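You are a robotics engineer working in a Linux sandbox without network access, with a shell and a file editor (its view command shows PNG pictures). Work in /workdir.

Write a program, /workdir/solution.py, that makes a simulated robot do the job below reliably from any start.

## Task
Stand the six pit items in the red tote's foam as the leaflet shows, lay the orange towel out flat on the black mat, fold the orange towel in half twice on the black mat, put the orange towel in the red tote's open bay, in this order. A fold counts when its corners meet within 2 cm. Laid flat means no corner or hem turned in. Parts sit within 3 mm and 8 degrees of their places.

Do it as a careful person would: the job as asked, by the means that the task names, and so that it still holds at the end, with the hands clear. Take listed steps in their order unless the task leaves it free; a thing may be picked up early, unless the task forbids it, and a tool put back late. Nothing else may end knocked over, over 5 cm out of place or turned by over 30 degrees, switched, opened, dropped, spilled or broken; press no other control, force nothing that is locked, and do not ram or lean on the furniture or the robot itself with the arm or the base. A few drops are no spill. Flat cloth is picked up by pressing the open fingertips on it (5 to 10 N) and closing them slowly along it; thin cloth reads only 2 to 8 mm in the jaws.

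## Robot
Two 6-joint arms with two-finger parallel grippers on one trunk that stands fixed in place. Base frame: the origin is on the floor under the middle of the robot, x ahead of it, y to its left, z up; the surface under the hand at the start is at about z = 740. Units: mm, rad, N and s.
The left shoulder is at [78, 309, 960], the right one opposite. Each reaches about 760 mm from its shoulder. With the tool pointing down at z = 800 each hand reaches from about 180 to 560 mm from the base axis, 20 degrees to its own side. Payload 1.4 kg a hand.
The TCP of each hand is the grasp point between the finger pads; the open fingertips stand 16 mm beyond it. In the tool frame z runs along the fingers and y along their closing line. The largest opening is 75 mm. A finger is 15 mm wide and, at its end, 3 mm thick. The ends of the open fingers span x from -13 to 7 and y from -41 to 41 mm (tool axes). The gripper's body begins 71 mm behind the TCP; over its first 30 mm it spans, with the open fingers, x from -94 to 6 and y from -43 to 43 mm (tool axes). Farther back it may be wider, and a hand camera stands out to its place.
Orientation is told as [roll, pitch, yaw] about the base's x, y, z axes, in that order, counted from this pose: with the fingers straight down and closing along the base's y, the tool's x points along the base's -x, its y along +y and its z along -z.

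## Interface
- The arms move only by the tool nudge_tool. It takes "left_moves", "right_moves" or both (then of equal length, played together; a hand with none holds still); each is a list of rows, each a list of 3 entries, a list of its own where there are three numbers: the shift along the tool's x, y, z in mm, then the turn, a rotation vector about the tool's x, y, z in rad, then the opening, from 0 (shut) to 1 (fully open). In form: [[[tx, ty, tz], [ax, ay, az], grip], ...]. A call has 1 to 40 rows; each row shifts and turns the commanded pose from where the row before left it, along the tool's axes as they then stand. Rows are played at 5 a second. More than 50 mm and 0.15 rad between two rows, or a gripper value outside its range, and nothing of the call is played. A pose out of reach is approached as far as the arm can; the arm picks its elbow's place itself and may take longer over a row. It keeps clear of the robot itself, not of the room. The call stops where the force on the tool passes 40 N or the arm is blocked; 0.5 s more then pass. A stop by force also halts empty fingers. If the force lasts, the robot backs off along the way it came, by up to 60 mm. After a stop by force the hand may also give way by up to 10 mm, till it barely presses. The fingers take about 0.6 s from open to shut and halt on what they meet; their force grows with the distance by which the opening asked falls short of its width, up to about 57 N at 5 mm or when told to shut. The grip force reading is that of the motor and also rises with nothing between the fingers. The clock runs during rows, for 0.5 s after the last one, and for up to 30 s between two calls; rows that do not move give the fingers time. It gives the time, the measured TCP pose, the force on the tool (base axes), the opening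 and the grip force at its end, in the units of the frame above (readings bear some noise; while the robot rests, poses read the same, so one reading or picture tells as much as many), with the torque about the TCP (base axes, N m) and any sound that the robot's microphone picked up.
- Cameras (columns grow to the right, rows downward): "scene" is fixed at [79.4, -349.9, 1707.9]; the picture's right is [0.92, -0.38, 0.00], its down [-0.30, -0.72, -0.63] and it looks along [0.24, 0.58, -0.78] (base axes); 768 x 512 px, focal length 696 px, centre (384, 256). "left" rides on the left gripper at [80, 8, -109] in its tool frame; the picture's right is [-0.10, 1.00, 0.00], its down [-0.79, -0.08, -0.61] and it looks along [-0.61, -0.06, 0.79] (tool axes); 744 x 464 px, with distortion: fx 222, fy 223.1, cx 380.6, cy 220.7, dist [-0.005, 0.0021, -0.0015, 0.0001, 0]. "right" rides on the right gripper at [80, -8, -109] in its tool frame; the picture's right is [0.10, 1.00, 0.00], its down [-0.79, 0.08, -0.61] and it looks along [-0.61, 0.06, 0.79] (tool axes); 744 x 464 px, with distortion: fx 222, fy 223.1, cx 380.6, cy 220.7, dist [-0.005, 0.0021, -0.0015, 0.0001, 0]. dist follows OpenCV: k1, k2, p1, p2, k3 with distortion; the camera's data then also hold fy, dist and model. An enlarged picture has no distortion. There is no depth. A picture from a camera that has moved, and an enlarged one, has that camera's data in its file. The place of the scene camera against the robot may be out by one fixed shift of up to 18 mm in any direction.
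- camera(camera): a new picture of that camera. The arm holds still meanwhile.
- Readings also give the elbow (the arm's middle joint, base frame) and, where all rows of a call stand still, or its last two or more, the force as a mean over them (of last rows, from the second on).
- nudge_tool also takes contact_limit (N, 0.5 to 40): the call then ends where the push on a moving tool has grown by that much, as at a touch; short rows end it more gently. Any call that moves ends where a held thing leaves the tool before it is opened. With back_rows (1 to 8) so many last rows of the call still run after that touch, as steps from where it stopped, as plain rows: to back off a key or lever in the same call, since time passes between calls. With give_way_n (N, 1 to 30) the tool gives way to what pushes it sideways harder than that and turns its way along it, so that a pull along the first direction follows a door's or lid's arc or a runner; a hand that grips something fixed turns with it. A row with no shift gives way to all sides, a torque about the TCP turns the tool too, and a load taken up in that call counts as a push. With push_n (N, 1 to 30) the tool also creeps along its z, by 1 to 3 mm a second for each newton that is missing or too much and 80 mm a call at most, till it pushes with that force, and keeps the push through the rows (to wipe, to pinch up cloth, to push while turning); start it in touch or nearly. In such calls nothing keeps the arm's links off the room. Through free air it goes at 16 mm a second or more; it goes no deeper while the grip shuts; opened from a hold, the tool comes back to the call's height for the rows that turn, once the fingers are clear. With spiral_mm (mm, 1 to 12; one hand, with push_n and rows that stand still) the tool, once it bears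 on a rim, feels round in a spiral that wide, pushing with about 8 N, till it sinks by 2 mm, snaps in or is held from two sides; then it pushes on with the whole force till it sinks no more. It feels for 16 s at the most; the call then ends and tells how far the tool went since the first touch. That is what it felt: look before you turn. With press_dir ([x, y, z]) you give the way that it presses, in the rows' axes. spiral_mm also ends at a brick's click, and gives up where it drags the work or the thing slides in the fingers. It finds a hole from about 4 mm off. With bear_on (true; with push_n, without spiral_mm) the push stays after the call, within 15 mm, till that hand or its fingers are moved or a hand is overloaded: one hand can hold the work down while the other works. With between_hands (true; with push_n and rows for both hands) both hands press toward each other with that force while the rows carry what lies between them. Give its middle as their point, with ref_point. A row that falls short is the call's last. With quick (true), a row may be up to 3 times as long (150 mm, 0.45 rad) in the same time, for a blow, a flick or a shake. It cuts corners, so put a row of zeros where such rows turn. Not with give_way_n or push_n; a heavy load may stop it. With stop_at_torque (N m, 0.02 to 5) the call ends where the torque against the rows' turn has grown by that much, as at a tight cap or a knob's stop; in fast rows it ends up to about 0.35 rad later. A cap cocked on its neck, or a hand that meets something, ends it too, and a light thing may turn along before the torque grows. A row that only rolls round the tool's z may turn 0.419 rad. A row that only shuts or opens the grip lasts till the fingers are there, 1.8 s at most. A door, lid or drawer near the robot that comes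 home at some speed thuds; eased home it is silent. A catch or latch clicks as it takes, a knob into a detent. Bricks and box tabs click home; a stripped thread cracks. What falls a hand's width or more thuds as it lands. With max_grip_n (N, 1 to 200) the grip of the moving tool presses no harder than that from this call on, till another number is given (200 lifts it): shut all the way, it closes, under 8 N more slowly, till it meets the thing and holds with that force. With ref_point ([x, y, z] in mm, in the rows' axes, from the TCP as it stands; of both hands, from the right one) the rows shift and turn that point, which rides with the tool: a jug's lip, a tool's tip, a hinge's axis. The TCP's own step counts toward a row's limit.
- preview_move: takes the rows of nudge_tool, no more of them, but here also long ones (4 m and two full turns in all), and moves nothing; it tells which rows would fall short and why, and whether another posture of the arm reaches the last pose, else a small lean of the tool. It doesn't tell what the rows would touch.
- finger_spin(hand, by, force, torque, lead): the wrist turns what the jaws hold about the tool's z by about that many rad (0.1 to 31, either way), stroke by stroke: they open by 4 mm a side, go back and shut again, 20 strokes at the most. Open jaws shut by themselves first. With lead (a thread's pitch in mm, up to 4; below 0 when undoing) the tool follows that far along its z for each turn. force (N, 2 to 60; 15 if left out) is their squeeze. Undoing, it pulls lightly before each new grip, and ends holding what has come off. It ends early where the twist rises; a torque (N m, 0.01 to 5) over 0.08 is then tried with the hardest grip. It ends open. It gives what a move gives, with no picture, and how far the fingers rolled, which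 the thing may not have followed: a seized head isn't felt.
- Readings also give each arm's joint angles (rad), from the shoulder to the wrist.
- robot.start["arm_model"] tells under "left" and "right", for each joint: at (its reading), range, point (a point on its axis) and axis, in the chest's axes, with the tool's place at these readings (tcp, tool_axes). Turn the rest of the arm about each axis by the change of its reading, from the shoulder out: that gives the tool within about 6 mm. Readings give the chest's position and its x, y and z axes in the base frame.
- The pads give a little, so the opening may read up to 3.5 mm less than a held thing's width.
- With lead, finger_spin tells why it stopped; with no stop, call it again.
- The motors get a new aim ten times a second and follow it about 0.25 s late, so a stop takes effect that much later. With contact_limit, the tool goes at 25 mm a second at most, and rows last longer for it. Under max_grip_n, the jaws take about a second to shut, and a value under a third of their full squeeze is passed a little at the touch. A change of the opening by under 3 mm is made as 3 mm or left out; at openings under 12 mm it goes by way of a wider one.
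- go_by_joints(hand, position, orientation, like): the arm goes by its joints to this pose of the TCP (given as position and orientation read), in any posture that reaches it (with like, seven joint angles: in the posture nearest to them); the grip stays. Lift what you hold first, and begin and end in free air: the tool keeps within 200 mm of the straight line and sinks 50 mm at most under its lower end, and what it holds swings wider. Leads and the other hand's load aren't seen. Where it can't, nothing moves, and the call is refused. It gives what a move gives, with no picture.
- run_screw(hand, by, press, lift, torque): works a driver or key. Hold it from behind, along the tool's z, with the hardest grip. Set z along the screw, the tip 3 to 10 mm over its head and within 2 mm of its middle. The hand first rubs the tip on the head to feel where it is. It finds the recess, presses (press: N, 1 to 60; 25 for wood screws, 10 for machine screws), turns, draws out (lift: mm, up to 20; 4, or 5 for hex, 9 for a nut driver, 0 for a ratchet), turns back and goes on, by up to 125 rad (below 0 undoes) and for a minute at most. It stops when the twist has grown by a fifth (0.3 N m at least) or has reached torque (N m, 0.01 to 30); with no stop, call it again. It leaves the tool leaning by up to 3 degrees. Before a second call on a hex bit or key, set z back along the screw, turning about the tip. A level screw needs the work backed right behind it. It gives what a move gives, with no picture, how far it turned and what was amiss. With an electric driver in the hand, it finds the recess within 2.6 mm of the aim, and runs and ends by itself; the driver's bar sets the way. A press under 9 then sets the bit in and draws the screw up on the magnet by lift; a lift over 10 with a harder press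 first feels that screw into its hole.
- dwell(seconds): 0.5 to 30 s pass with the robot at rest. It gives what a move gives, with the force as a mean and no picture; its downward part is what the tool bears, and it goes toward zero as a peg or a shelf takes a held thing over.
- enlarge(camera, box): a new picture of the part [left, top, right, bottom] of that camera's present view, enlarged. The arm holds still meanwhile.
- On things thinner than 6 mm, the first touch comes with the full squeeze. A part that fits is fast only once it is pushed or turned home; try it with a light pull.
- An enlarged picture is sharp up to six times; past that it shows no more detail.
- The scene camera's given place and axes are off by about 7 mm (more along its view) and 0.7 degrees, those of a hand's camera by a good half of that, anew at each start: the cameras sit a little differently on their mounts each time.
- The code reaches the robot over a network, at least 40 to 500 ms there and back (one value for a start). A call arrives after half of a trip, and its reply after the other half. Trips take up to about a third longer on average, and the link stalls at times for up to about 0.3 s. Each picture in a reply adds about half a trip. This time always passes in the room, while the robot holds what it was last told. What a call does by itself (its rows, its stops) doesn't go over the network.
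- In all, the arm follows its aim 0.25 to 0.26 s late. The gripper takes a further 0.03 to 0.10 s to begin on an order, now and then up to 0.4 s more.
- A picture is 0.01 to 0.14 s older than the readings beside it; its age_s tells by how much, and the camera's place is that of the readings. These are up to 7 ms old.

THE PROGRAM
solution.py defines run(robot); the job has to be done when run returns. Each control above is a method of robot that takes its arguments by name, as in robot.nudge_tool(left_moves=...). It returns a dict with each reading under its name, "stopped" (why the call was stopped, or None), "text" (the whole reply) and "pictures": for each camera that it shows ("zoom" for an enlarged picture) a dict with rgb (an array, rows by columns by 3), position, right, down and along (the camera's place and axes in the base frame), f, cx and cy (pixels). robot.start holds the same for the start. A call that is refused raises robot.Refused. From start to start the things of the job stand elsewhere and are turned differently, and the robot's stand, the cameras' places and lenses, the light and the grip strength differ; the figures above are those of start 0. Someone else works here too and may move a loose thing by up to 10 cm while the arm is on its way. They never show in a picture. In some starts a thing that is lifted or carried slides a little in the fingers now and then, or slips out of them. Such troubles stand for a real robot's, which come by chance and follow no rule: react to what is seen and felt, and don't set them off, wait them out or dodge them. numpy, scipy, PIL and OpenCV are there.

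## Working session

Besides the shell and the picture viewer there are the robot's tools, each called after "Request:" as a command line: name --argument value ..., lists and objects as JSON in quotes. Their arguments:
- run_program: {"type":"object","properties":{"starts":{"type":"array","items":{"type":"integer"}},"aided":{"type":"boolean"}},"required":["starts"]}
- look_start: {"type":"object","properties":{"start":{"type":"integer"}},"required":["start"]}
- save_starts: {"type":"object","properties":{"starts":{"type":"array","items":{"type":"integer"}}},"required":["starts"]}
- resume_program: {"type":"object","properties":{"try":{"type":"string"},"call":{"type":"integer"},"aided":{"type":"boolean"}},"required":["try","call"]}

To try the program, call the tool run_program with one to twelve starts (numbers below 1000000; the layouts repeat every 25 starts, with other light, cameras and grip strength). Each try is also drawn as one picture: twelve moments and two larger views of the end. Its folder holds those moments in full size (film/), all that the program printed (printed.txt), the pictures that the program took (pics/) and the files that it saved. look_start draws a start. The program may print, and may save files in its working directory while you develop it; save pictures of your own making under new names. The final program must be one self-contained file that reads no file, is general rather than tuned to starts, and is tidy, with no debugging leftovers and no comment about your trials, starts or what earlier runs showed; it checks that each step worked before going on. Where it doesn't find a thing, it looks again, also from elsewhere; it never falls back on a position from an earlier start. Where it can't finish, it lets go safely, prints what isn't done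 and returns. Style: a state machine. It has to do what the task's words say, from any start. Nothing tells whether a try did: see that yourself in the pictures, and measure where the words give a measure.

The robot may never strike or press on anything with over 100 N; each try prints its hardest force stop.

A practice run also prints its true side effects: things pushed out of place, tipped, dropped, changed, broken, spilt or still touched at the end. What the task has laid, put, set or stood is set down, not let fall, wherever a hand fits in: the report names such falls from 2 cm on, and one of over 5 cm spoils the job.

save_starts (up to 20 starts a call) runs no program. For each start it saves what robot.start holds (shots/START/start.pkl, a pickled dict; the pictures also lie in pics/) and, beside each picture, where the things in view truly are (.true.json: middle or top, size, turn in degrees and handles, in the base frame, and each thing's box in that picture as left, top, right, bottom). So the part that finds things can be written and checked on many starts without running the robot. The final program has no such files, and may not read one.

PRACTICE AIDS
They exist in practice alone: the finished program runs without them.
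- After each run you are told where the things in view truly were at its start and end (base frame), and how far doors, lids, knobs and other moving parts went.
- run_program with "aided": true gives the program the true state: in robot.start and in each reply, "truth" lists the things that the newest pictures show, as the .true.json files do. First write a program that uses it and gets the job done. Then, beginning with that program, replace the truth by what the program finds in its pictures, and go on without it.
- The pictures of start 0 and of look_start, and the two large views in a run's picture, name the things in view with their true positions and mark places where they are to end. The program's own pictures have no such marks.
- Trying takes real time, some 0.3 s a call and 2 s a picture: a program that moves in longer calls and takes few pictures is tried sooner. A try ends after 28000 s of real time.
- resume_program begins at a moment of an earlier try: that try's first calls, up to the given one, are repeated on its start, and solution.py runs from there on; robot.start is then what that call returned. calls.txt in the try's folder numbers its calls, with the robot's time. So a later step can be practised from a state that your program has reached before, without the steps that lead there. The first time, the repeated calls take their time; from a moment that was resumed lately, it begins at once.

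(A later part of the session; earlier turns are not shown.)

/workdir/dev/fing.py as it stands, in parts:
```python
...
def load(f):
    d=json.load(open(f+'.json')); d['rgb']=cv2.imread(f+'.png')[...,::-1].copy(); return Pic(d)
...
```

```bash
cd /workdir; cat src/00_head.py src/10_arm.py src/30_rig.py
```

```text
"""Packs the pit kit: six items into the tote's foam, then the towel, flattened and folded twice.

Lengths are in mm, angles in rad. The world frame lies on the middle of the mat's top: x across the
mat toward the leaflet, y along it away from the tote, z up. The readings of the arms are off by
degrees, so every picture is matched against the mat's red line, the tote and the fingers, and a
Kalman filter learns from this where the hands and cameras truly are.
"""
import itertools
from collections import Counter
from dataclasses import dataclass, replace

import cv2
import numpy as np
from scipy.ndimage import gaussian_filter1d, maximum_filter1d
from scipy.spatial.transform import Rotation


class StepFailed(Exception):
    """A step did not work; the state machine decides whether to try it again."""
# ---------------------------------------------------------------- poses and the arms' geometry

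HANDS = ("left", "right")
SIDE = {"left": 1, "right": -1}
OTHER = {"left": "right", "right": "left"}
FULL_OPENING = 75.0
FINGERTIP = 16.0
UP = np.array([0.0, 0.0, 1.0])
TOOL_DOWN = np.diag([-1.0, 1.0, -1.0])
UPPER_ARM, FOREARM, WRIST_LINK = 264.0, np.array([-60.0, 0.0, 245.0]), 74.0
WRIST_TO_TCP = np.array([44.0, 0.0, 166.3])
ELBOW_STRAIGHT = np.arctan2(60, 245)
JOINT_LOW = np.array([-2.583, -1.536, ELBOW_STRAIGHT + 0.2, -1.536, 0.3, -2.059])
JOINT_HIGH = np.array([3.019, 2.059, 2.8, 1.536, 2.84, 2.059])


def turn_about(axis, angle):
    """Rotation matrices about one coordinate axis; the angle may be an array."""
    angle = np.asarray(angle, float)
    i, j = (axis + 1) % 3, (axis + 2) % 3
    turn = np.zeros(angle.shape + (3, 3))
    turn[..., axis, axis] = 1
    turn[..., i, i] = turn[..., j, j] = np.cos(angle)
    turn[..., j, i] = np.sin(angle)
    turn[..., i, j] = -np.sin(angle)
    return turn


def from_rotvec(vector):
    return Rotation.from_rotvec(vector).as_matrix()


def to_rotvec(matrix):
    return Rotation.from_matrix(matrix).as_rotvec()


def wrap(angle):
    return (angle + np.pi) % (2 * np.pi) - np.pi


def length(vectors):
    return np.linalg.norm(vectors, axis=-1)


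def unit(vectors):
    return vectors / (np.linalg.norm(vectors, axis=-1, keepdims=True) + 1e-9)


def heading(vector):
    return np.arctan2(vector[..., 1], vector[..., 0])


def at_height(points, z):
    points = np.asarray(points, float)
    return np.stack(np.broadcast_arrays(points[..., 0], points[..., 1], z), -1)


def pose(place, turn=np.eye(3)):
    """4x4 poses from places and rotation matrices, broadcast against each other."""
    place = np.asarray(place, float)
    out = np.zeros(np.broadcast_shapes(place.shape[:-1], turn.shape[:-2]) + (4, 4))
    out[..., :3, :3], out[..., :3, 3], out[..., 3, 3] = turn, place, 1
    return out


def flat_pose(x, y, yaw, z=0.0):
    return pose(np.stack(np.broadcast_arrays(x, y, z), -1), turn_about(2, yaw))


def inverse(frame):
    return np.linalg.inv(frame)


def carry(frame, points):
    """Points (rows) given in a frame, or in each of many frames, told outside it."""
    return points @ np.swapaxes(frame[..., :3, :3], -1, -2) + frame[..., None, :3, 3]


def shifted(frame, by):
    return pose(frame[..., :3, 3] + by, frame[..., :3, :3])


def twisted(frame, twist):
    """The frame turned about its own origin by twist[:3] and shifted by twist[3:6]."""
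    return pose(frame[:3, 3] + twist[3:6], from_rotvec(twist[:3]) @ frame[:3, :3])


def twist_between(a, b):
    return np.r_[to_rotvec(b[:3, :3] @ a[:3, :3].T), b[:3, 3] - a[:3, 3]]


def tool_turn(azimuth, lean, roll=0.0):
    """Fingers down with the camera behind them, leaning out toward the azimuth, then rolled."""
    return turn_about(2, azimuth) @ turn_about(1, -np.asarray(lean)) @ TOOL_DOWN @ turn_about(2, roll)


def arm_root(hand):
    return np.array([60.0, 300.0 * SIDE[hand], 960.0])


def link_frames(hand, q):
    """Base-frame poses of the six links and the tool; q may hold many postures."""
    s = SIDE[hand]
    q = np.moveaxis(q, -1, 0)
    steps = [pose(arm_root(hand), turn_about(2, -s * q[0])),
             pose([20, 0, 0], turn_about(1, q[1])),
             pose([0, 0, UPPER_ARM], turn_about(1, q[2])),
             pose(FOREARM, turn_about(1, q[3])),
             pose([0, 0, WRIST_LINK], turn_about(0, s * (np.pi / 2 - q[4]))),
             pose([0, 0, 0], turn_about(2, -s * q[5])),
             pose(WRIST_TO_TCP)]
    return list(itertools.accumulate(steps, np.matmul))


def solve_joints(hand, tool):
    """Joint angles for base-frame tool poses, and how far they stay from the joints' ends."""
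    s = SIDE[hand]
    wrist = tool[..., :3, 3] - tool[..., :3, :3] @ WRIST_TO_TCP - arm_root(hand)
    azimuth = heading(wrist)
    turn = turn_about(2, -azimuth) @ tool[..., :3, :3]
    pitch = np.arctan2(turn[..., 0, 2], turn[..., 2, 2])
    out = length(wrist[..., :2]) - 20 - WRIST_LINK * np.sin(pitch)
    up = wrist[..., 2] - WRIST_LINK * np.cos(pitch)
    fore = length(FOREARM)
    cosine = (out ** 2 + up ** 2 - UPPER_ARM ** 2 - fore ** 2) / (2 * UPPER_ARM * fore)
    bend = np.arccos(np.clip(cosine, -1, 1))
    shoulder = np.arctan2(out, up) - np.arctan2(fore * np.sin(bend), UPPER_ARM + fore * np.cos(bend))
    elbow = bend + ELBOW_STRAIGHT
    q = np.stack([-s * azimuth, shoulder, elbow, wrap(pitch - shoulder - elbow),
                  np.pi / 2 + s * np.arcsin(np.clip(turn[..., 1, 2], -1, 1)),
                  -s * np.arctan2(turn[..., 1, 0], turn[..., 1, 1])], -1)
    margin = np.minimum(q - JOINT_LOW, JOINT_HIGH - q).min(-1) - np.maximum(cosine - 1, 0)
    return q, np.minimum(margin, shoulder_gap(hand, tool) / 100)


def shoulder_gap(hand, tool):
    """The room between the hand's camera and its own shoulder, for base-frame tool poses."""
    return length((carry(tool, np.array([[88.0, 0, -120]]))[..., 0, :] - arm_root(hand))[..., :2]) - 62


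def camera_mount(hand):
    s = SIDE[hand]
    return pose([80.1, 7.8 * s, -109.4], turn_about(2, np.pi / 2 + 0.0974 * s) @ turn_about(0, -0.6589))


# Sections of a finger: tool z, x of its front, x of its back, thickness.
FINGER_SECTIONS = [(16, 3.5, -6.3, 1.5), (11, 6.5, -11, 2), (0, 6.5, -21, 4), (-15, 6.5, -35, 6.6),
                   (-30, 6.5, -49, 13), (-46, 6.5, -62, 20), (-66, 6.5, -72, 24)]
BODY_CORNERS = np.array([*itertools.product(np.linspace(6, -94, 6), np.linspace(-45, 45, 5), [-68]),
                         *itertools.product((6, -44, -94), (-45, 0, 45), [-101])])
HAND_BALLS = np.array([(-44, 0, -125, 36), (-44, 0, -170, 40), (88, 0, -120, 20), (50, 0, -140, 12),
                       (15, 0, -140, 12)], float)


def finger_points(opening, side):
    return np.array([(x, side * (opening / 2 + y), z) for z, front, back, thick in FINGER_SECTIONS
                     for x in (front, (front + back) / 2, back) for y in (0, thick)])


def hand_balls(opening):
    """Points and radii, in the tool frame, that stand for the gripper and its camera."""
    points = np.vstack([finger_points(opening, 1), finger_points(opening, -1), BODY_CORNERS])
    return np.vstack([points, HAND_BALLS[:, :3]]), np.r_[np.clip(-points[:, 2] / 14, 0, 5), HAND_BALLS[:, 3] + 5]


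def arm_balls(hand, q):
    """Base-frame points and radii that stand for the arm from its shoulder to its wrist."""
    frames = link_frames(hand, q)
    share = np.linspace(0, 1, 6)[:, None]
    points = np.concatenate([carry(frames[1], share * [0, 0, UPPER_ARM]),
                             carry(frames[2], share * [0, 0, FOREARM[2]] + [FOREARM[0], 0, 0]),
                             carry(frames[3], np.array([(-45.0, 0, 30), (-60.0, 0, WRIST_LINK)]))], -2)
    return points, np.full(points.shape[-2], 45.0)
# ---------------------------------------------------------------- moving and looking

NEVER = 1e3
NO_LAYER = 0.8


@dataclass
class Block:
    """An upright obstacle: the pose of its foot, its radius or half sides, and its height."""
    frame: np.ndarray
    half: tuple
    height: float
    hollow: bool = False

    @property
    def top(self):
        return self.frame[2, 3] + self.height

    def across(self, points):
        """Level distance from the obstacle's side."""
        local = (points - self.frame[:3, 3]) @ self.frame[:3, :2]
        if len(self.half) == 1:
            return length(local) - self.half[0]
        across = corner_distance(abs(local[..., 0]) - self.half[0], abs(local[..., 1]) - self.half[1])
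        return abs(across + 1.5) - 1.5 if self.hollow else across

    def corners(self):
        foot = outline(self.half, sum(self.half) / 2)[0]
        return carry(self.frame, np.vstack([at_height(foot, 0.0), at_height(foot, self.height)]))


@dataclass
class Heap:
    """An upright obstacle over a convex outline that runs anticlockwise."""
    foot: np.ndarray
    top: float

    def across(self, points):
        outward = unit(np.roll(self.foot, -1, 0) - self.foot)[:, ::-1] * [1, -1]
        return (points[..., :2] @ outward.T - np.sum(self.foot * outward, 1)).max(-1)

    def corners(self):
        return np.vstack([at_height(self.foot, 0.0), at_height(self.foot, self.top / 2)])


def corner_distance(a, b):
    """Signed distance from a right-angled corner, given those from its two sides."""
    return np.hypot(np.maximum(a, 0), np.maximum(b, 0)) + np.minimum(np.maximum(a, b), 0)


def room_distance(points):
    """Distance to what stands round the mat: sill, window, leaflet, and the next table's things."""
    x, y, z = np.moveaxis(points, -1, 0)
    sill = np.maximum(320 - y, z - 140)
    window = 385 - y
    leaflet = np.maximum(np.maximum(0.9 * (172 + 0.45 * z - x), y - 40), z - 270)
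    next_table = np.maximum(y + 565, z - 80)
    return np.minimum(np.minimum(sill, window), np.minimum(leaflet, next_table))


def between(a, b, speed, turn_speed=0.12):
    """Poses on the straight way from a to b, one for each row."""
    twist = twist_between(a, b)
    count = int(np.ceil(max(length(twist[3:]) / speed, length(twist[:3]) / turn_speed, 1)))
    return [twisted(a, twist * (i + 1) / count) for i in range(count)]


class Rig:
    """The robot, moved and read in the world frame."""

    def __init__(self, robot):
        self.robot = robot
        self.readings = dict(robot.start)
        self.aim = {hand: self.read(hand) for hand in HANDS}
        self.opening = {hand: min(self.width(hand), FULL_OPENING) for hand in HANDS}
        self.calibration = None
        self.blocks = {}
        self.filled = set()
        self.load = dict.fromkeys(HANDS)
        self.pressed = set()
        self.lenses = {}

    def call(self, control, **arguments):
        try:
            reply = getattr(self.robot, control)(**arguments)
        except self.robot.Refused as refusal:
            raise StepFailed(f"{control} was refused: {refusal}") from refusal
        self.readings.update(reply)
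        return reply

    def read(self, hand):
        turn = Rotation.from_euler("xyz", self.readings[hand + "_orientation"]).as_matrix()
        return pose(self.readings[hand + "_position"], turn @ TOOL_DOWN)

    def joints(self, hand):
        return np.delete(self.readings[hand + "_joint angles"], 2)

    def width(self, hand):
        return self.readings[hand + "_gripper_width"]

    def tool(self, hand):
        return self.calibration.true_pose(hand, self.read(hand), self.joints(hand))

    def root(self, hand):
        return carry(self.calibration.base, arm_root(hand)[None])[0]

    def solve(self, hand, tools):
        return solve_joints(hand, inverse(self.calibration.base) @ tools)

    def hand_points(self, hand, opening=None):
        """Tool-frame points and radii of the hand as it is, with its load, or of the bare hand at an opening."""
        points, radii = hand_balls(self.width(hand) if opening is None else opening)
        if self.load[hand] is None or opening is not None:
            return points, radii
        return np.vstack([points, self.load[hand]]), np.r_[radii, np.zeros(len(self.load[hand]))]

    def body(self, hand, q, opening=None):
        """World points and radii of the whole arm and of what it holds."""
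        arm, arm_radii = arm_balls(hand, q)
        points, radii = self.hand_points(hand, opening)
        points = np.concatenate([carry(link_frames(hand, q)[6], points), arm], -2)
        return carry(self.calibration.base, points), np.r_[radii, arm_radii]

    def bulk(self, hand, q):
        """A few large balls round the arm, for keeping the two arms apart."""
        arm, radii = arm_balls(hand, q)
        balls = np.vstack([HAND_BALLS, [(-5, 0, -5, 25), (-25, 35, -55, 40), (-25, -35, -55, 40), (-60, 0, -85, 55)]])
        points = np.concatenate([carry(link_frames(hand, q)[6], balls[:, :3]), arm], -2)
        return carry(self.calibration.base, points), np.r_[balls[:, 3], radii]

    def arms_apart(self, hand, q, other_q):
        (a, a_radii), (b, b_radii) = self.bulk(hand, q), self.bulk(OTHER[hand], other_q)
        return (length(a[..., :, None, :] - b[..., None, :, :]) - a_radii[:, None] - b_radii).min((-1, -2))

    def obstacles(self):
        base, tote = self.calibration.base, self.calibration.tote
        return {"trunk": Block(base @ pose([45, 0, 790]), (132, 442), 67),
                "mast": Block(base @ pose([-30, 0, 850]), (60,), 1000),
                "rim": Block(tote, tuple(TOTE_HALF), RIM_TOP, hollow=True),
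                "foam": Block(tote @ flat_pose(*FOAM_MIDDLE, 0), tuple(FOAM_HALF), FOAM_TOP), **self.blocks}

    def distance(self, points, spare=()):
        """Distance from points to the nearest obstacle that is not spared."""
        nearest = room_distance(points)
        if "table" not in spare:
            nearest = np.minimum(nearest, points[..., 2])
        for name, block in self.obstacles().items():
            if name not in spare:
                nearest = np.minimum(nearest, corner_distance(block.across(points), points[..., 2] - block.top))
        return nearest

    def pose_costs(self, hand, tools, opening, spare=()):
        """How awkward each tool pose is for working on the table; NEVER or more where it cannot be taken."""
        costs = np.full(tools.shape[:-2], NEVER)
        lean = np.arccos(np.clip(-tools[..., 2, 2], -1, 1))
        index = np.nonzero(lean < 1.0)
        q, margin = self.solve(hand, tools[index])
        margin = np.minimum(margin, self.solve(hand, shifted(tools[index], 50 * UP))[1] + 0.1)
        index, q, margin = tuple(axis[margin > 0.05] for axis in index), q[margin > 0.05], margin[margin > 0.05]
        points, radii = self.body(hand, q, opening)
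        floor = (self.distance(points, (*spare, *self.blocks)) - radii).min(-1)
        room = (self.distance(points, (*spare, "table", "foam", "rim", "towel")) - radii).min(-1)
        costs[index] = (lean[index] ** 2 + 6 * np.maximum(0.25 - margin, 0) + 0.1 * abs(q[:, 5])
                        + 0.02 * np.maximum(7 - room, 0) ** 2 + NEVER * ((floor < 0) | (room < -5)))
        if "towel" in self.blocks and "towel" not in spare:
            costs[index] += 0.03 * np.maximum(-(self.distance(points, spare) - radii).min(-1), 0)
< truncated lines 359-370 >
...  for hand, way in aims.items():
                rows = moves[hand + "_moves"] = []
                widths = np.broadcast_to((openings or {}).get(hand, self.opening[hand]), count)
                for i in range(first, min(first + 40, count)):
                    goal = way[min(i, len(way) - 1)]
                    step = inverse(reached[hand]) @ goal
                    reached[hand], self.opening[hand] = goal, float(np.clip(widths[i], 0, FULL_OPENING))
                    rows.append([step[:3, 3].tolist(), to_rotvec(step[:3, :3]).tolist(),
                                 self.opening[hand] / FULL_OPENING])
            stopped = self.call("nudge_tool", **moves, **options)["stopped"]
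            for hand in aims:
                behind = twist_between(reached[hand], self.read(hand))
                strayed = length(behind[3:]) > 25 or length(behind[:3]) > 0.1
                self.aim[hand] = reached[hand]
                if stopped or strayed or "push_n" in options:
                    self.aim[hand] = self.read(hand)
                    self.pressed.add(hand)
            if stopped:
                return stopped
        return None

    def hang_free(self, hand):
        """Once a hand that pressed on something is in free air again, its aim is where it is."""
        if hand in self.pressed:
            self.aim[hand] = self.read(hand)
            self.pressed.remove(hand)

    def move(self, hand, goal, speed=30, opening=None, **options):
        """Takes one hand straight to a world pose, at so many mm a row."""
        way = between(self.aim[hand], self.calibration.reading_for(hand, goal), speed)
        return self.play({hand: way}, None if opening is None else {hand: opening}, **options)

    def shift(self, hand, by, speed=20, **options):
        """Shifts the hand's aim by a world vector."""
        goal = shifted(self.aim[hand], np.asarray(by) @ self.calibration.base[:3, :3])
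        return self.play({hand: between(self.aim[hand], goal, speed)}, **options)

    def lower(self, hand, goal, limit=12):
        """Takes a hand down to a world pose, keeping its present lag; tells whether it met something."""
        miss = twist_between(self.read(hand), self.calibration.reading_for(hand, goal))
        return self.play({hand: between(self.aim[hand], twisted(self.aim[hand], miss), 5)}, contact_limit=limit)

    def settle(self, hand, goal, within=0.6, tries=5):
        """Works the soft, sticky joints up to a nearby pose."""
        for _ in range(tries):
            miss = twist_between(self.read(hand), self.calibration.reading_for(hand, goal))
            if length(miss[3:] * [1, 1, 0.6]) < within and length(miss[:3]) < 0.02:
                return
            aim = twisted(self.aim[hand], miss * np.repeat([0.5, 0.9], 3))
            self.play({hand: between(self.aim[hand], aim, 10) + [aim]})

    def grip(self, hand, opening, rows=1, **options):
        widths = np.linspace(min(self.width(hand), FULL_OPENING), opening, rows + 1)[1:]
        return self.play({hand: [self.aim[hand]] * rows}, {hand: widths}, **options)

    def holds(self, hand):
        return self.load[hand] is not None and self.width(hand) > NO_LAYER

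    def let_go(self, hand):
        """Sets down what the hand holds, opens the fingers a little and, if the hand is low, raises it."""
        if self.holds(hand):
            self.shift(hand, -self.tool(hand)[2, 3] * UP, speed=5, contact_limit=7)
        self.load[hand] = None
        if self.opening[hand] < 1:
            self.grip(hand, self.width(hand) + 16, rows=2)
        height = self.tool(hand)[2, 3]
        if height < 95:
            self.shift(hand, (115 - height) * UP)

    def route(self, hand, goal_q, spare=()):
        """Postures on a clear way through the joints' space."""
        start, other_q = self.joints(hand), self.joints(OTHER[hand])
        share = np.linspace(0, 1, 25)[:, None]
        straight = start + share * (goal_q - start)
        rng = np.random.default_rng(0)

        def room(q):
            return np.min([self.clearance(hand, q, spare), self.arms_apart(hand, q, other_q),
                           shoulder_gap(hand, link_frames(hand, q)[6])], 0)

        ends = room(np.array([start, goal_q]))
        need = np.minimum(25, np.minimum(ends[0] - 1 + 120 * share[:, 0], ends[1] - 1 + 120 * share[::-1, 0]))
        bow, shape = np.zeros((2, 6)), np.sin(np.pi * share * [1, 2])
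        for size, count in ((0, 1), (0.2, 60), (0.3, 80), (0.3, 80), (0.2, 80)):
            bows = bow + size * rng.normal(size=(count, 2, 6)) * [[1], [0.4]] * [0.5, 1, 1, 1, 0.5, 0.3]
            bows[0] = bow
            ways = np.clip(straight + shape @ bows, np.minimum(JOINT_LOW + 0.02, straight),
                           np.maximum(JOINT_HIGH - 0.02, straight))
            lack = np.maximum(need - room(ways), 0)
            best = np.argmin(lack.sum(1) + 3 * length(bows.reshape(count, -1)))
            bow = bows[best]
            if lack[best].max() < 1:
                return ways[best]
        if (room(ways[best]) < np.minimum(need, 8)).any():
            raise StepFailed(f"the {hand} arm has no clear way")
        return ways[best]

    def travel(self, hand, goal, opening=None, spare=(), speed=45):
        """Takes one hand through free air to a world pose."""
        self.hang_free(hand)
        goal_q, margin = solve_joints(hand, self.calibration.reading_for(hand, goal))
        if margin < -0.25:
            raise StepFailed(f"the {hand} arm does not reach")
        way = self.route(hand, np.clip(goal_q, JOINT_LOW + 0.01, JOINT_HIGH - 0.01), spare)
        self.pass_through({hand: link_frames(hand, way[1:])[6]}, speed, opening)

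    def glide(self, hand, goal, gap=15, speed=15):
        """Carries a load level and low, round or over what is in the way, so that it cannot fall far."""
        self.hang_free(hand)
        start, share = self.tool(hand), np.linspace(0, 1, 40)[:, None]
        turn = goal[:3, :3] @ start[:3, :3].T
        yaw = np.arctan2(turn[1, 0] - turn[0, 1], turn[0, 0] + turn[1, 1])
        tilts = from_rotvec(share * to_rotvec(turn_about(2, -yaw) @ turn)) @ start[:3, :3]
        turns = turn_about(2, share.T * [[yaw], [yaw - np.copysign(2 * np.pi, yaw)]]) @ tilts
        bows = np.random.default_rng(0).normal(size=(60, 2, 2)) * np.linspace(0, 90, 60)[:, None, None] * [[1], [0.5]]
        places = start[:3, 3] + share * (goal - start)[:3, 3] + at_height(np.sin(np.pi * share * [1, 2]) @ bows, 0.0)
        tools = pose(places[:, None], turns).reshape(-1, len(share), 4, 4)
        points, radii = self.hand_points(hand)
        points = carry(tools, points)
        ground = np.zeros(points.shape[:-1])
        for block in self.obstacles().values():
            ground = np.maximum(ground, block.top * (block.across(points) < radii + 10))
        lift = maximum_filter1d(np.maximum(ground + radii + gap - points[..., 2], 0).max(-1), 3)
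        tools[..., 2, 3] += lift
        q, margin = self.solve(hand, tools)
        room = np.minimum((room_distance(points + lift[..., None, None] * UP) - radii).min(-1),
                          self.arms_apart(hand, q, self.joints(OTHER[hand])))
        bad = (margin < 0.02) | (room < min(gap, room[:, [0, -1]].min() - 1))
        cost = np.sum(length(np.diff(tools[..., :3, 3], axis=1)) * (20 + lift[:, 1:]), 1) + 1e7 * bad.any(1)
        if cost.min() >= 1e7:
            return self.travel(hand, shifted(goal, 25 * UP), speed=speed)
        self.pass_through({hand: [self.calibration.reading_for(hand, tool) for tool in tools[cost.argmin()]]}, speed)

    def pass_through(self, marks, speed, opening=None):
        """Plays equally long chains of base-frame aims, one for each hand, at an even pace."""
        marks = {hand: [self.aim[hand], *way] for hand, way in marks.items()}
        steps = {hand: np.array([twist_between(a, b) for a, b in zip(way, way[1:])]) for hand, way in marks.items()}
        pace = np.max([np.maximum(length(way[:, 3:]) / speed, length(way[:, :3]) / 0.135) for way in steps.values()], 0)
        time = np.r_[0, np.cumsum(pace + 1e-6)]
        rows = np.interp(np.linspace(0, time[-1], int(np.ceil(time[-1])) + 1)[1:-1], time, np.arange(len(time)))
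        aims = {hand: [twisted(way[int(row)], steps[hand][int(row)] * (row % 1)) for row in rows] + way[-1:] * 2
                for hand, way in marks.items()}
        stopped = self.play(aims, None if opening is None else dict.fromkeys(marks, opening))
        for hand, way in marks.items():
            if stopped or length(self.read(hand)[:3, 3] - way[-1][:3, 3]) > 35:
                raise StepFailed(f"the {hand} arm fell short ({stopped})")

    def rest_pose(self, hand):
        """A raised pose near the arm's own shoulder that is clear of the room and of the work."""
        swings = np.radians(np.arange(-50, 80, 10))
        q = np.tile([0, -0.55, 2.15, 1.2, np.pi / 2, 0], (len(swings), 1))
        q[:, 0] = -swings
        merit = np.minimum(self.clearance(hand, q), 50) - 10 * abs(swings - 0.45)
        return self.calibration.base @ link_frames(hand, q[merit.argmax()])[6]

    def rest(self, hand):
        goal = self.rest_pose(hand)
        if length(goal[:3, 3] - self.tool(hand)[:3, 3]) > 60:
            self.travel(hand, goal)

    def calibrate(self, pictures):
        """Starts the calibration from pictures of the present moment; tells whether they show the station."""
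        mat = find_mat(pictures)
        if mat is None:
            return False

        def agreement(order):
            self.calibration = Calibration(mat, pictures[0].stated[:3, 2])
            for picture in order:
                if picture.camera != "scene":
                    self.calibration.see_fingers(picture, self.width(picture.camera))
                self.register(picture)
            return sum(picture.merit for picture in order)

        merit = agreement(max((pictures[i:] + pictures[:i] for i in range(len(pictures))), key=agreement))
        self.calibration.settled = True
        return merit > 60

    def register(self, picture):
        """Finds the picture's true pose, with the robot's own parts masked out."""
        hand = picture.camera
        picture.hidden[:] = 0
        arm = () if hand == "scene" else (self.read(hand), self.joints(hand))
        picture.frame, _ = self.calibration.camera_frame(picture, *(arm or (None, None)))
        for other in HANDS:
            tool = self.tool(other)
            parts = [finger_points(self.width(other), side) for side in (1, -1)] + [BODY_CORNERS]
            if other == hand:
                parts = [piece for finger in parts[:2] for piece in (finger[:24], finger[18:])] + parts[2:]
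                parts.append(np.array(list(itertools.product((-14, -44), (-32, 32), (-100, -175))), float))
            else:
                picture.hide_balls(*self.body(other, self.joints(other)))
            for points in parts:
                if other == hand or picture.depth(carry(tool, points)).min() > 30:
                    picture.hide_hull(carry(tool, points), 1.0 if other == hand else 6)
        by_robot = picture.hidden.copy()
        loads = [carry(self.tool(other), load) for other, load in self.load.items() if load is not None]
        for points in loads + [block.corners() for name, block in self.blocks.items() if name != "towel"]:
            if len(points) and picture.depth(points).min() > 20:
                picture.hide_hull(points, 2)
        picture.covered = cv2.dilate(picture.hidden, np.ones((9, 9)))
        picture.orange = towel_pixels(picture)
        picture.hidden[cv2.dilate(cv2.erode(picture.orange, np.ones((5, 5))), np.ones((9, 9))) > 0.5] = 255
        self.calibration.see_station(picture, *arm, filled=self.filled)
        picture.hidden = by_robot
        return picture

    def snapshot(self, camera):
        self.lenses[camera] = self.call("camera", camera=camera)["pictures"][camera]
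        return Picture(self.lenses[camera], camera)

    def look(self, camera, around=None, margin=15):
        """A registered picture; enlarged round the given world points, if any."""
        if around is None or camera == "scene":
            lens = self.register(self.snapshot(camera))
            if around is None:
                return lens
        else:
            lens = Picture(self.lenses[camera], camera)
            lens.frame, _ = self.calibration.camera_frame(lens, self.read(camera), self.joints(camera))
        pixels = np.clip(lens.project(around), 0, lens.size)
        low, high = pixels.min(0) - margin, pixels.max(0) + margin
        size = lens.size * np.clip(((high - low) / lens.size).max(), 1 / 5.5, 0.97)
        corner = np.clip((low + high - size) / 2, 0, lens.size - size)
        reply = self.call("enlarge", camera=camera, box=np.r_[corner, corner + size].astype(int).tolist())
        return self.register(Picture(reply["pictures"]["zoom"], camera))

    def viewpoint(self, hand, target, distance, steep=1.0):
        """A clear tool pose whose camera sees the target, ahead of the fingertips, from high above."""
        azimuth, lean, roll, far, ahead = (grid.ravel() for grid in np.meshgrid(
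            heading(target - self.root(hand)) + np.radians([-30, -15, 0, 15, 30]), np.radians(np.arange(-18, 80, 8)),
            [0.0], distance * np.array([0.85, 1, 1.2, 1.5]), np.radians([12, 18, 24, 30])))
        turn = tool_turn(azimuth, lean, roll)
        sight = np.column_stack([-np.sin(ahead), 0 * ahead, np.cos(ahead)]) * far[:, None]
        tools = pose(target - np.einsum("nij,nj->ni", turn, sight + camera_mount(hand)[:3, 3]), turn)
        q, margin = self.solve(hand, tools)
        cost = (steep * abs(lean + ahead) + abs(np.log(far / distance)) + 1.5 * abs(ahead - 0.3)
                + 0.2 * abs(q[:, 5]) + 20 * np.maximum(0.1 - margin, 0)
                + 0.1 * np.maximum(35 - self.clearance(hand, q), 0))
        return tools[cost.argmin()]

    def nearest_hand(self, place):
        return min(HANDS, key=lambda hand: length(self.root(hand) - place))

    def lookouts(self):
        """Hands and the places that they look at in a search, nearest to where a hand is first."""
        targets = at_height(np.array([(0, -110), (-10, -390), (0, 130), (-130, -230), (130, -230)]), 0.0)
        pairs = [(hand, target) for hand in HANDS for target in targets if length(self.root(hand) - target) < 800]
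        return sorted(pairs, key=lambda pair: length(self.tool(pair[0])[:3, 3] - pair[1]))

    def make_way(self, hand, goal):
        """Rests the other arm if it is free and near this hand's way to the goal."""
        way = np.linspace(self.joints(hand), self.solve(hand, goal)[0], 8)
        if not self.holds(OTHER[hand]) and self.arms_apart(hand, way, self.joints(OTHER[hand])).min() < 70:
            self.rest(OTHER[hand])

    def go(self, hand, goal, **options):
        self.make_way(hand, goal)
        self.travel(hand, goal, **options)
```

```bash
cd /workdir; cat dev/ttrace.py dev/tw.py dev/harness.py dev/show.py
```

```text
LIMIT=1100
def tw(tag=''):
    r=wtruth('orange towel')
    if r is None: return
    c,o=r; dbg('TOWEL',tag,c.astype(int).tolist(),o); return c
def film(rig,tag='',cam='scene'):
    if 'orange towel' not in SPY.truth: return
    p=rig.look(cam); return tw(tag)
def _wrapc(cls,n,after=None,before=None):
    f=getattr(cls,n)
    def g(self,*a,**k):
        if before: before(self,*a,**k)
        r=f(self,*a,**k)
        if after: after(self,r,*a,**k)
        return r
    setattr(cls,n,g)
def _cs(c): return f'({c.place[0]:.0f},{c.place[1]:.0f} a{np.degrees(c.angle):.0f} b{c.blunt:.0f})'
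_wrapc(Spread,'__init__',lambda s,r,*a,**k:(dbg('  SPREAD area %.2f open %d'%(s.area/112000,s.open_ended.sum()),*map(_cs,s.corners)),tw()))
_wrapc(ClothHands,'pinch_at',lambda s,r,ts,*a,**k:[dbg('  PINCH',h,(T@inverse(FROM_TIPS))[:2,3].round(),'closing',np.degrees(heading(T[:3,1])).round(),'lean',np.degrees(np.arcsin(-T[2,0])).round(),'width',s.rig.width(h),'tips',s.tips(h).round()) for h,T in ts.items()])
_wrapc(ClothHands,'stretch',lambda s,r,*a,**k:(dbg('  SPAN',r),film(s.rig,'stretched')))
_wrapc(ClothHands,'sweep',lambda s,r,ways,*a,**k:dbg('  swept',*[f'{h[0]} {np.round(ways[h][-1])} {s.tips(h).round()} lean {np.degrees(np.arccos(-s.rig.tool(h)[2,2])):.0f} w{s.rig.width(h)}' for h in ways]))
_wrapc(ClothHands,'release',before=lambda s,*a:film(s.rig,'before release'))
def _rs(machine,patience):
    state=machine.begin
    while state is not None and patience>0 and time.time()-SPY.t0<LIMIT:
        it=getattr(machine,'item',None)
        dbg('STATE',state.__name__,it.name if it else '',wtruth(it.name) if it else '','call',SPY.n,'real %.0f'%(time.time()-SPY.t0))
        try: state=state()
        except StepFailed as failure:
            print(f"Setback: {failure}."); state,patience=machine.recover,patience-1
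run_states=_rs
def prep(robot):
    rig=Rig(robot); rig.filled=set(ITEMS)
    run_states(Settler(rig),2)
    P=Packer(rig)
    for it in ITEMS.values(): P.note(it,P.pocket(it))
    for h in HANDS: rig.look(h)
    for it in ITEMS.values(): P.note(it,P.pocket(it))
    return rig
import sys, os, time, pickle, traceback, io
class Spy:
    def __init__(s, robot):
        s.r = robot; s.start = robot.start; s.Refused = robot.Refused; s.n = 0; s.truth = {}; s.t0=time.time(); s.rig=None
        s.upd(robot.start); s.log=open('log.txt','w',buffering=1)
    def upd(s, r):
        for t in r.get('truth') or []: s.truth[t['name']] = t
    def __getattr__(s, name):
        def f(**k):
            t = time.time(); r = getattr(s.r, name)(**k); s.n += 1; s.upd(r)
            o = f'  [{s.n}] {name} '
            for h in ('left','right'):
                if h+'_moves' in k and name=='nudge_tool':
                    o += f"{h[0]}x{len(k[h+'_moves'])} p{r[h+'_position']} F{r[h+'_wrist_force']} w{r[h+'_gripper_width']} g{r[h+'_grip_force']} "
            o += ' '.join(f'{a}={b}' for a, b in k.items() if not a.endswith('_moves'))
            extra=[l for l in r['text'].split('\n') if not l.startswith(('left_','right_','time_s','chest','taken','enlarged','head pan')) and 'joints allow' not in l]
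            s.log.write(o + f" t={r.get('time_s')} real={time.time()-t:.1f} {r['stopped'] or ''} {extra or ''}\n")
            return r
        return f
SPY=None
def dbg(*a): SPY.log.write(' '.join(str(np.round(x,2) if isinstance(x,(np.ndarray,float)) else x) for x in a)+'\n')
def keep(name,obj): pickle.dump(obj,open(name+'.pkl','wb'))
def picdump(p): return dict(camera=p.camera,rgb=p.rgb.astype(np.uint8),focal=p.focal,centre=p.centre,dist=p.dist,frame=p.frame,hidden=p.hidden,locked=p.locked)
def wtruth(name):
    if name not in SPY.truth or 'black mat' not in SPY.truth: return None
    m=SPY.truth['black mat']; W=inverse(flat_pose(m['top'][0],m['top'][1],np.radians(m['yaw']+90),742.)); t=SPY.truth[name]
    if 'own_corners' in t: return carry(W,np.array(t['own_corners'])).round(), t['lies_open']
    return carry(W,np.array([t['centre']]))[0].round(1), t['yaw']-m['yaw']-90, t['tilt']
_see=Calibration.see_station
def _see2(self,p,*a,**k):
    f=_see(self,p,*a,**k)
    if SPY and SPY.n: dbg(f'     fix {p.camera} {f.matched} {f.share:.2f} d',np.degrees(f.change[:3]).round(1),f.change[3:6].round(1),'sd',np.sqrt(np.diag(f.cov))[3:6].round(1),'tote',self['tote'].round(2))
    return f
Calibration.see_station=_see2
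_reg=Rig.register
def _reg2(self,p,*a,**k):
    _reg(self,p,*a,**k)
    d=picdump(p); d['covered']=cv2.imencode('.png',p.covered)[1]; d['truth']=dict(SPY.truth); d['base']=self.calibration.base
    d['tools']={h:self.tool(h) for h in HANDS}; d['widths']={h:self.width(h) for h in HANDS}; d['tote']=self.calibration.tote
    d['rgb']=cv2.imencode('.png',d['rgb'])[1]; d['hidden']=cv2.imencode('.png',d['hidden'])[1]
    keep(f'p{SPY.n:03d}_{p.camera}',d)
    return p
Rig.register=_reg2
_init=Rig.__init__
def _init2(self,robot): _init(self,robot); SPY.rig=self
Rig.__init__=_init2
def harness(fn):
    def run(robot):
        global SPY
        np.set_printoptions(suppress=True,linewidth=200)
        SPY = Spy(robot); out=sys.stdout; sys.stdout=SPY.log
        try: fn(SPY)
        except Exception: SPY.log.write(traceback.format_exc()); out.write(traceback.format_exc()[-200:])
        sys.stdout=out; [print(l.strip()[:150]) for l in open('log.txt') if l.startswith(('Setback','Not done','The pit'))]; print('real %.0f s'%(time.time()-SPY.t0))
    return run
import sys,glob,re
from off import *
def show(run,pat='',cols=3,scale=0.6,marks=True):
    ims=[]
    for f in sorted(glob.glob(f'/workdir/runs/{run}*/p*.pkl')):
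        if not re.search(pat,f.split('/')[-1]): continue
        p=loadpic(f); im=bgr(p)
        if marks and 'orange towel' in p.d['truth'] and 'black mat' in p.d['truth']:
            for i,u in enumerate(p.project(wt(p.d['truth'],'orange towel'))):
                cv2.circle(im,np.int32(u).tolist(),4,(0,255,0),1); cv2.putText(im,str(i),np.int32(u+[5,-5]).tolist(),0,0.6,(0,255,0),1)
        cv2.putText(im,f.split('/')[-1][:-4],(5,22),0,0.7,(0,255,255),2); ims.append(im)
    mont(ims,cols,'/tmp/m.png',scale); print(len(ims))
if __name__=='__main__':
    a=sys.argv; show(a[1],a[2] if len(a)>2 else '',int(a[3]) if len(a)>3 else 3,float(a[4]) if len(a)>4 else 0.6)
```

```bash
cd /workdir/dev; for r in 035 036 037; do ./T $r 200 | grep -v SPREAD; done; python3 - <<'E'
import pickle,glob
f=sorted(glob.glob('/workdir/runs/035*/p*.pkl'))[-1]
d=pickle.load(open(f,'rb')); print(f,d['truth']['orange towel'])
E
```

```text
== /workdir/runs/035_start2/log.txt
STATE begin call 0 real 0
STATE look_at_fingers call 3 real 9
TOWEL strip [[108,197,12],[98,-200,8],[87,-203,3],[103,195,3]] 0.53
 DIST {'01': 397,'02': 400,'03': 10,'12': 12,'13': 395,'23': 398} call 7 real 24
 PINCH left [49 -1] closing 88.0 lean -0.0 width 13.6 tips [45 -1 9]
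 !! left [(0,120,0),(0,190,0)] [ 0.17 -0.3 ] [58 58]
 SHEAR lifted len [ 0 17 40 48] side [ 0 21 29 21] z [64 43 43 52] at [56 57] call 16
 SHEAR (-130,215,65) len [ 0 34 67 69] side [ 0 9 8 -6] z [42 30 34 55] at [ 95 103] call 18
TOWEL [[96,104,42],[166,108,55],[163,94,34],[130,94,30]] 0.1
 SHEAR (-80,140,65) len [ 0 51 64 54] side [ 0 4 8 -6] z [ 3 5 9 21] at [98 97] call 21
TOWEL [[98,97,3],[152,103,21],[162,89,9],[149,93,5]] 0.15
 SHEAR (50,45,30) len [ 0 22 31 19] side [ 0 23 27 11] z [ 3 7 11 18] at [109 114] call 24
TOWEL [[109,114,3],[128,103,18],[140,87,11],[131,91,7]] 0.27
TOWEL before release [[109,114,3],[128,103,18],[140,87,11],[131,91,7]] 0.27
 swept l [-50 45 143] [-52 45 143] lean 24 w48.2
 SHEAR END len [ 0 23 31 19] side [ 0 23 27 11] z [ 3 7 11 18] at [109 114] call 29
TOWEL fold2 [[109,114,3],[128,103,18],[140,87,11],[132,91,7]] 0.28
 DIST {'01': 26,'02': 41,'03': 32,'12': 21,'13': 16,'23': 9} call 31 real 142
== /workdir/runs/036_start2/log.txt
STATE begin call 0 real 0
STATE look_at_fingers call 3 real 8
TOWEL strip [[108,197,12],[98,-200,8],[87,-203,3],[103,195,3]] 0.53
 DIST {'01': 397,'02': 400,'03': 10,'12': 12,'13': 395,'23': 398} call 7 real 21
 PINCH left [64 -2] closing 88.0 lean -0.0 width 8.1 tips [60 -2 8]
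 !! left [(0,120,0),(0,190,0)] [ 0.06 -0.39] [58 58]
 !! left [(0,150,0),(0,225,0)] [0.32 0.01] [58 58]
 SHEAR lifted len [ 0 0 334 326] side [ 0 4 9 -3] z [12 3 3 9] at [120 159] call 15
 SHEAR (-130,215,65) len [ 0 22 56 48] side [ 0 7 15 4] z [37 37 18 60] at [115 98] call 17
TOWEL [[113,98,37],[162,94,60],[170,84,17],[135,91,37]] 0.11
 SHEAR (-80,140,65) len [ 0 24 68 33] side [ 0 8 10 7] z [ 3 5 1 11] at [107 95] call 20
TOWEL [[107,95,3],[140,88,11],[175,85,1],[131,87,5]] 0.16
 SHEAR (50,45,30) len [ 0 17 53 21] side [ 0 17 32 14] z [ 3 8 3 18] at [ 90 110] call 23
TOWEL [[90,110,3],[111,96,18],[143,78,3],[107,93,8]] 0.24
TOWEL before release [[90,110,3],[111,96,18],[143,78,3],[107,93,8]] 0.24
 swept l [-50 46 144] [-53 47 141] lean 23 w48.2
 SHEAR END len [ 0 17 53 20] side [ 0 17 32 14] z [ 3 8 3 18] at [ 88 111] call 28
TOWEL fold2 [[88,111,3],[108,97,18],[141,79,3],[105,94,8]] 0.27
 DIST {'01': 28,'02': 61,'03': 24,'12': 40,'13': 10,'23': 39} call 30 real 139
== /workdir/runs/037_start2/log.txt
STATE begin call 0 real 0
STATE look_at_fingers call 3 real 9
TOWEL strip [[108,197,12],[98,-200,8],[87,-203,3],[103,195,3]] 0.53
 DIST {'01': 397,'02': 400,'03': 10,'12': 12,'13': 395,'23': 398} call 7 real 19
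 PINCH left [ 49 158] closing 88.0 lean 24.0 width 7.7 tips [ 49 157 16]
 SHEAR mid len [ 0 6 174 164] side [ 0 11 -1 -5] z [ 3 9 133 116] at [ 90 -179] call 17
TOWEL [[95,-5,133],[101,-173,9],[90,-179,3],[90,-15,116]] 0.26
 SHEAR laid len [ 0 6 92 91] side [ 0 11 2 -5] z [ 3 9 37 26] at [ 90 -179] call 20
TOWEL [[95,-87,37],[101,-173,9],[90,-179,3],[88,-88,26]] 0.25
tips [ 42 -111 37] target [ 95.5 -176 ]
 SHEAR END len [ 0 6 87 89] side [ 0 11 8 -2] z [ 3 9 36 26] at [ 90 -179] call 23
TOWEL fold2 [[101,-92,36],[101,-173,9],[90,-179,3],[91,-90,26]] 0.25
 DIST {'01': 85,'02': 93,'03': 14,'12': 13,'13': 85,'23': 91} call 25 real 144
TOWEL [[101,-92,36],[101,-173,9],[90,-179,3],[91,-90,26]] 0.25
/workdir/runs/035_start2/p031_left.pkl {'name': 'orange towel', 'centre': [469.0, 195.0, 756.0], 'corners': [[569.0, 127.0, 759.0], [563.0, 263.0, 760.0], [368.0, 259.0, 751.0], [377.0, 123.0, 755.0]], 'top_z': 777.0, 'own_corners': [[544.0, 274.0, 745.0], [563.0, 263.0, 760.0], [575.0, 247.0, 753.0], [567.0, 251.0, 749.0]], 'lies_open': 0.28}
```

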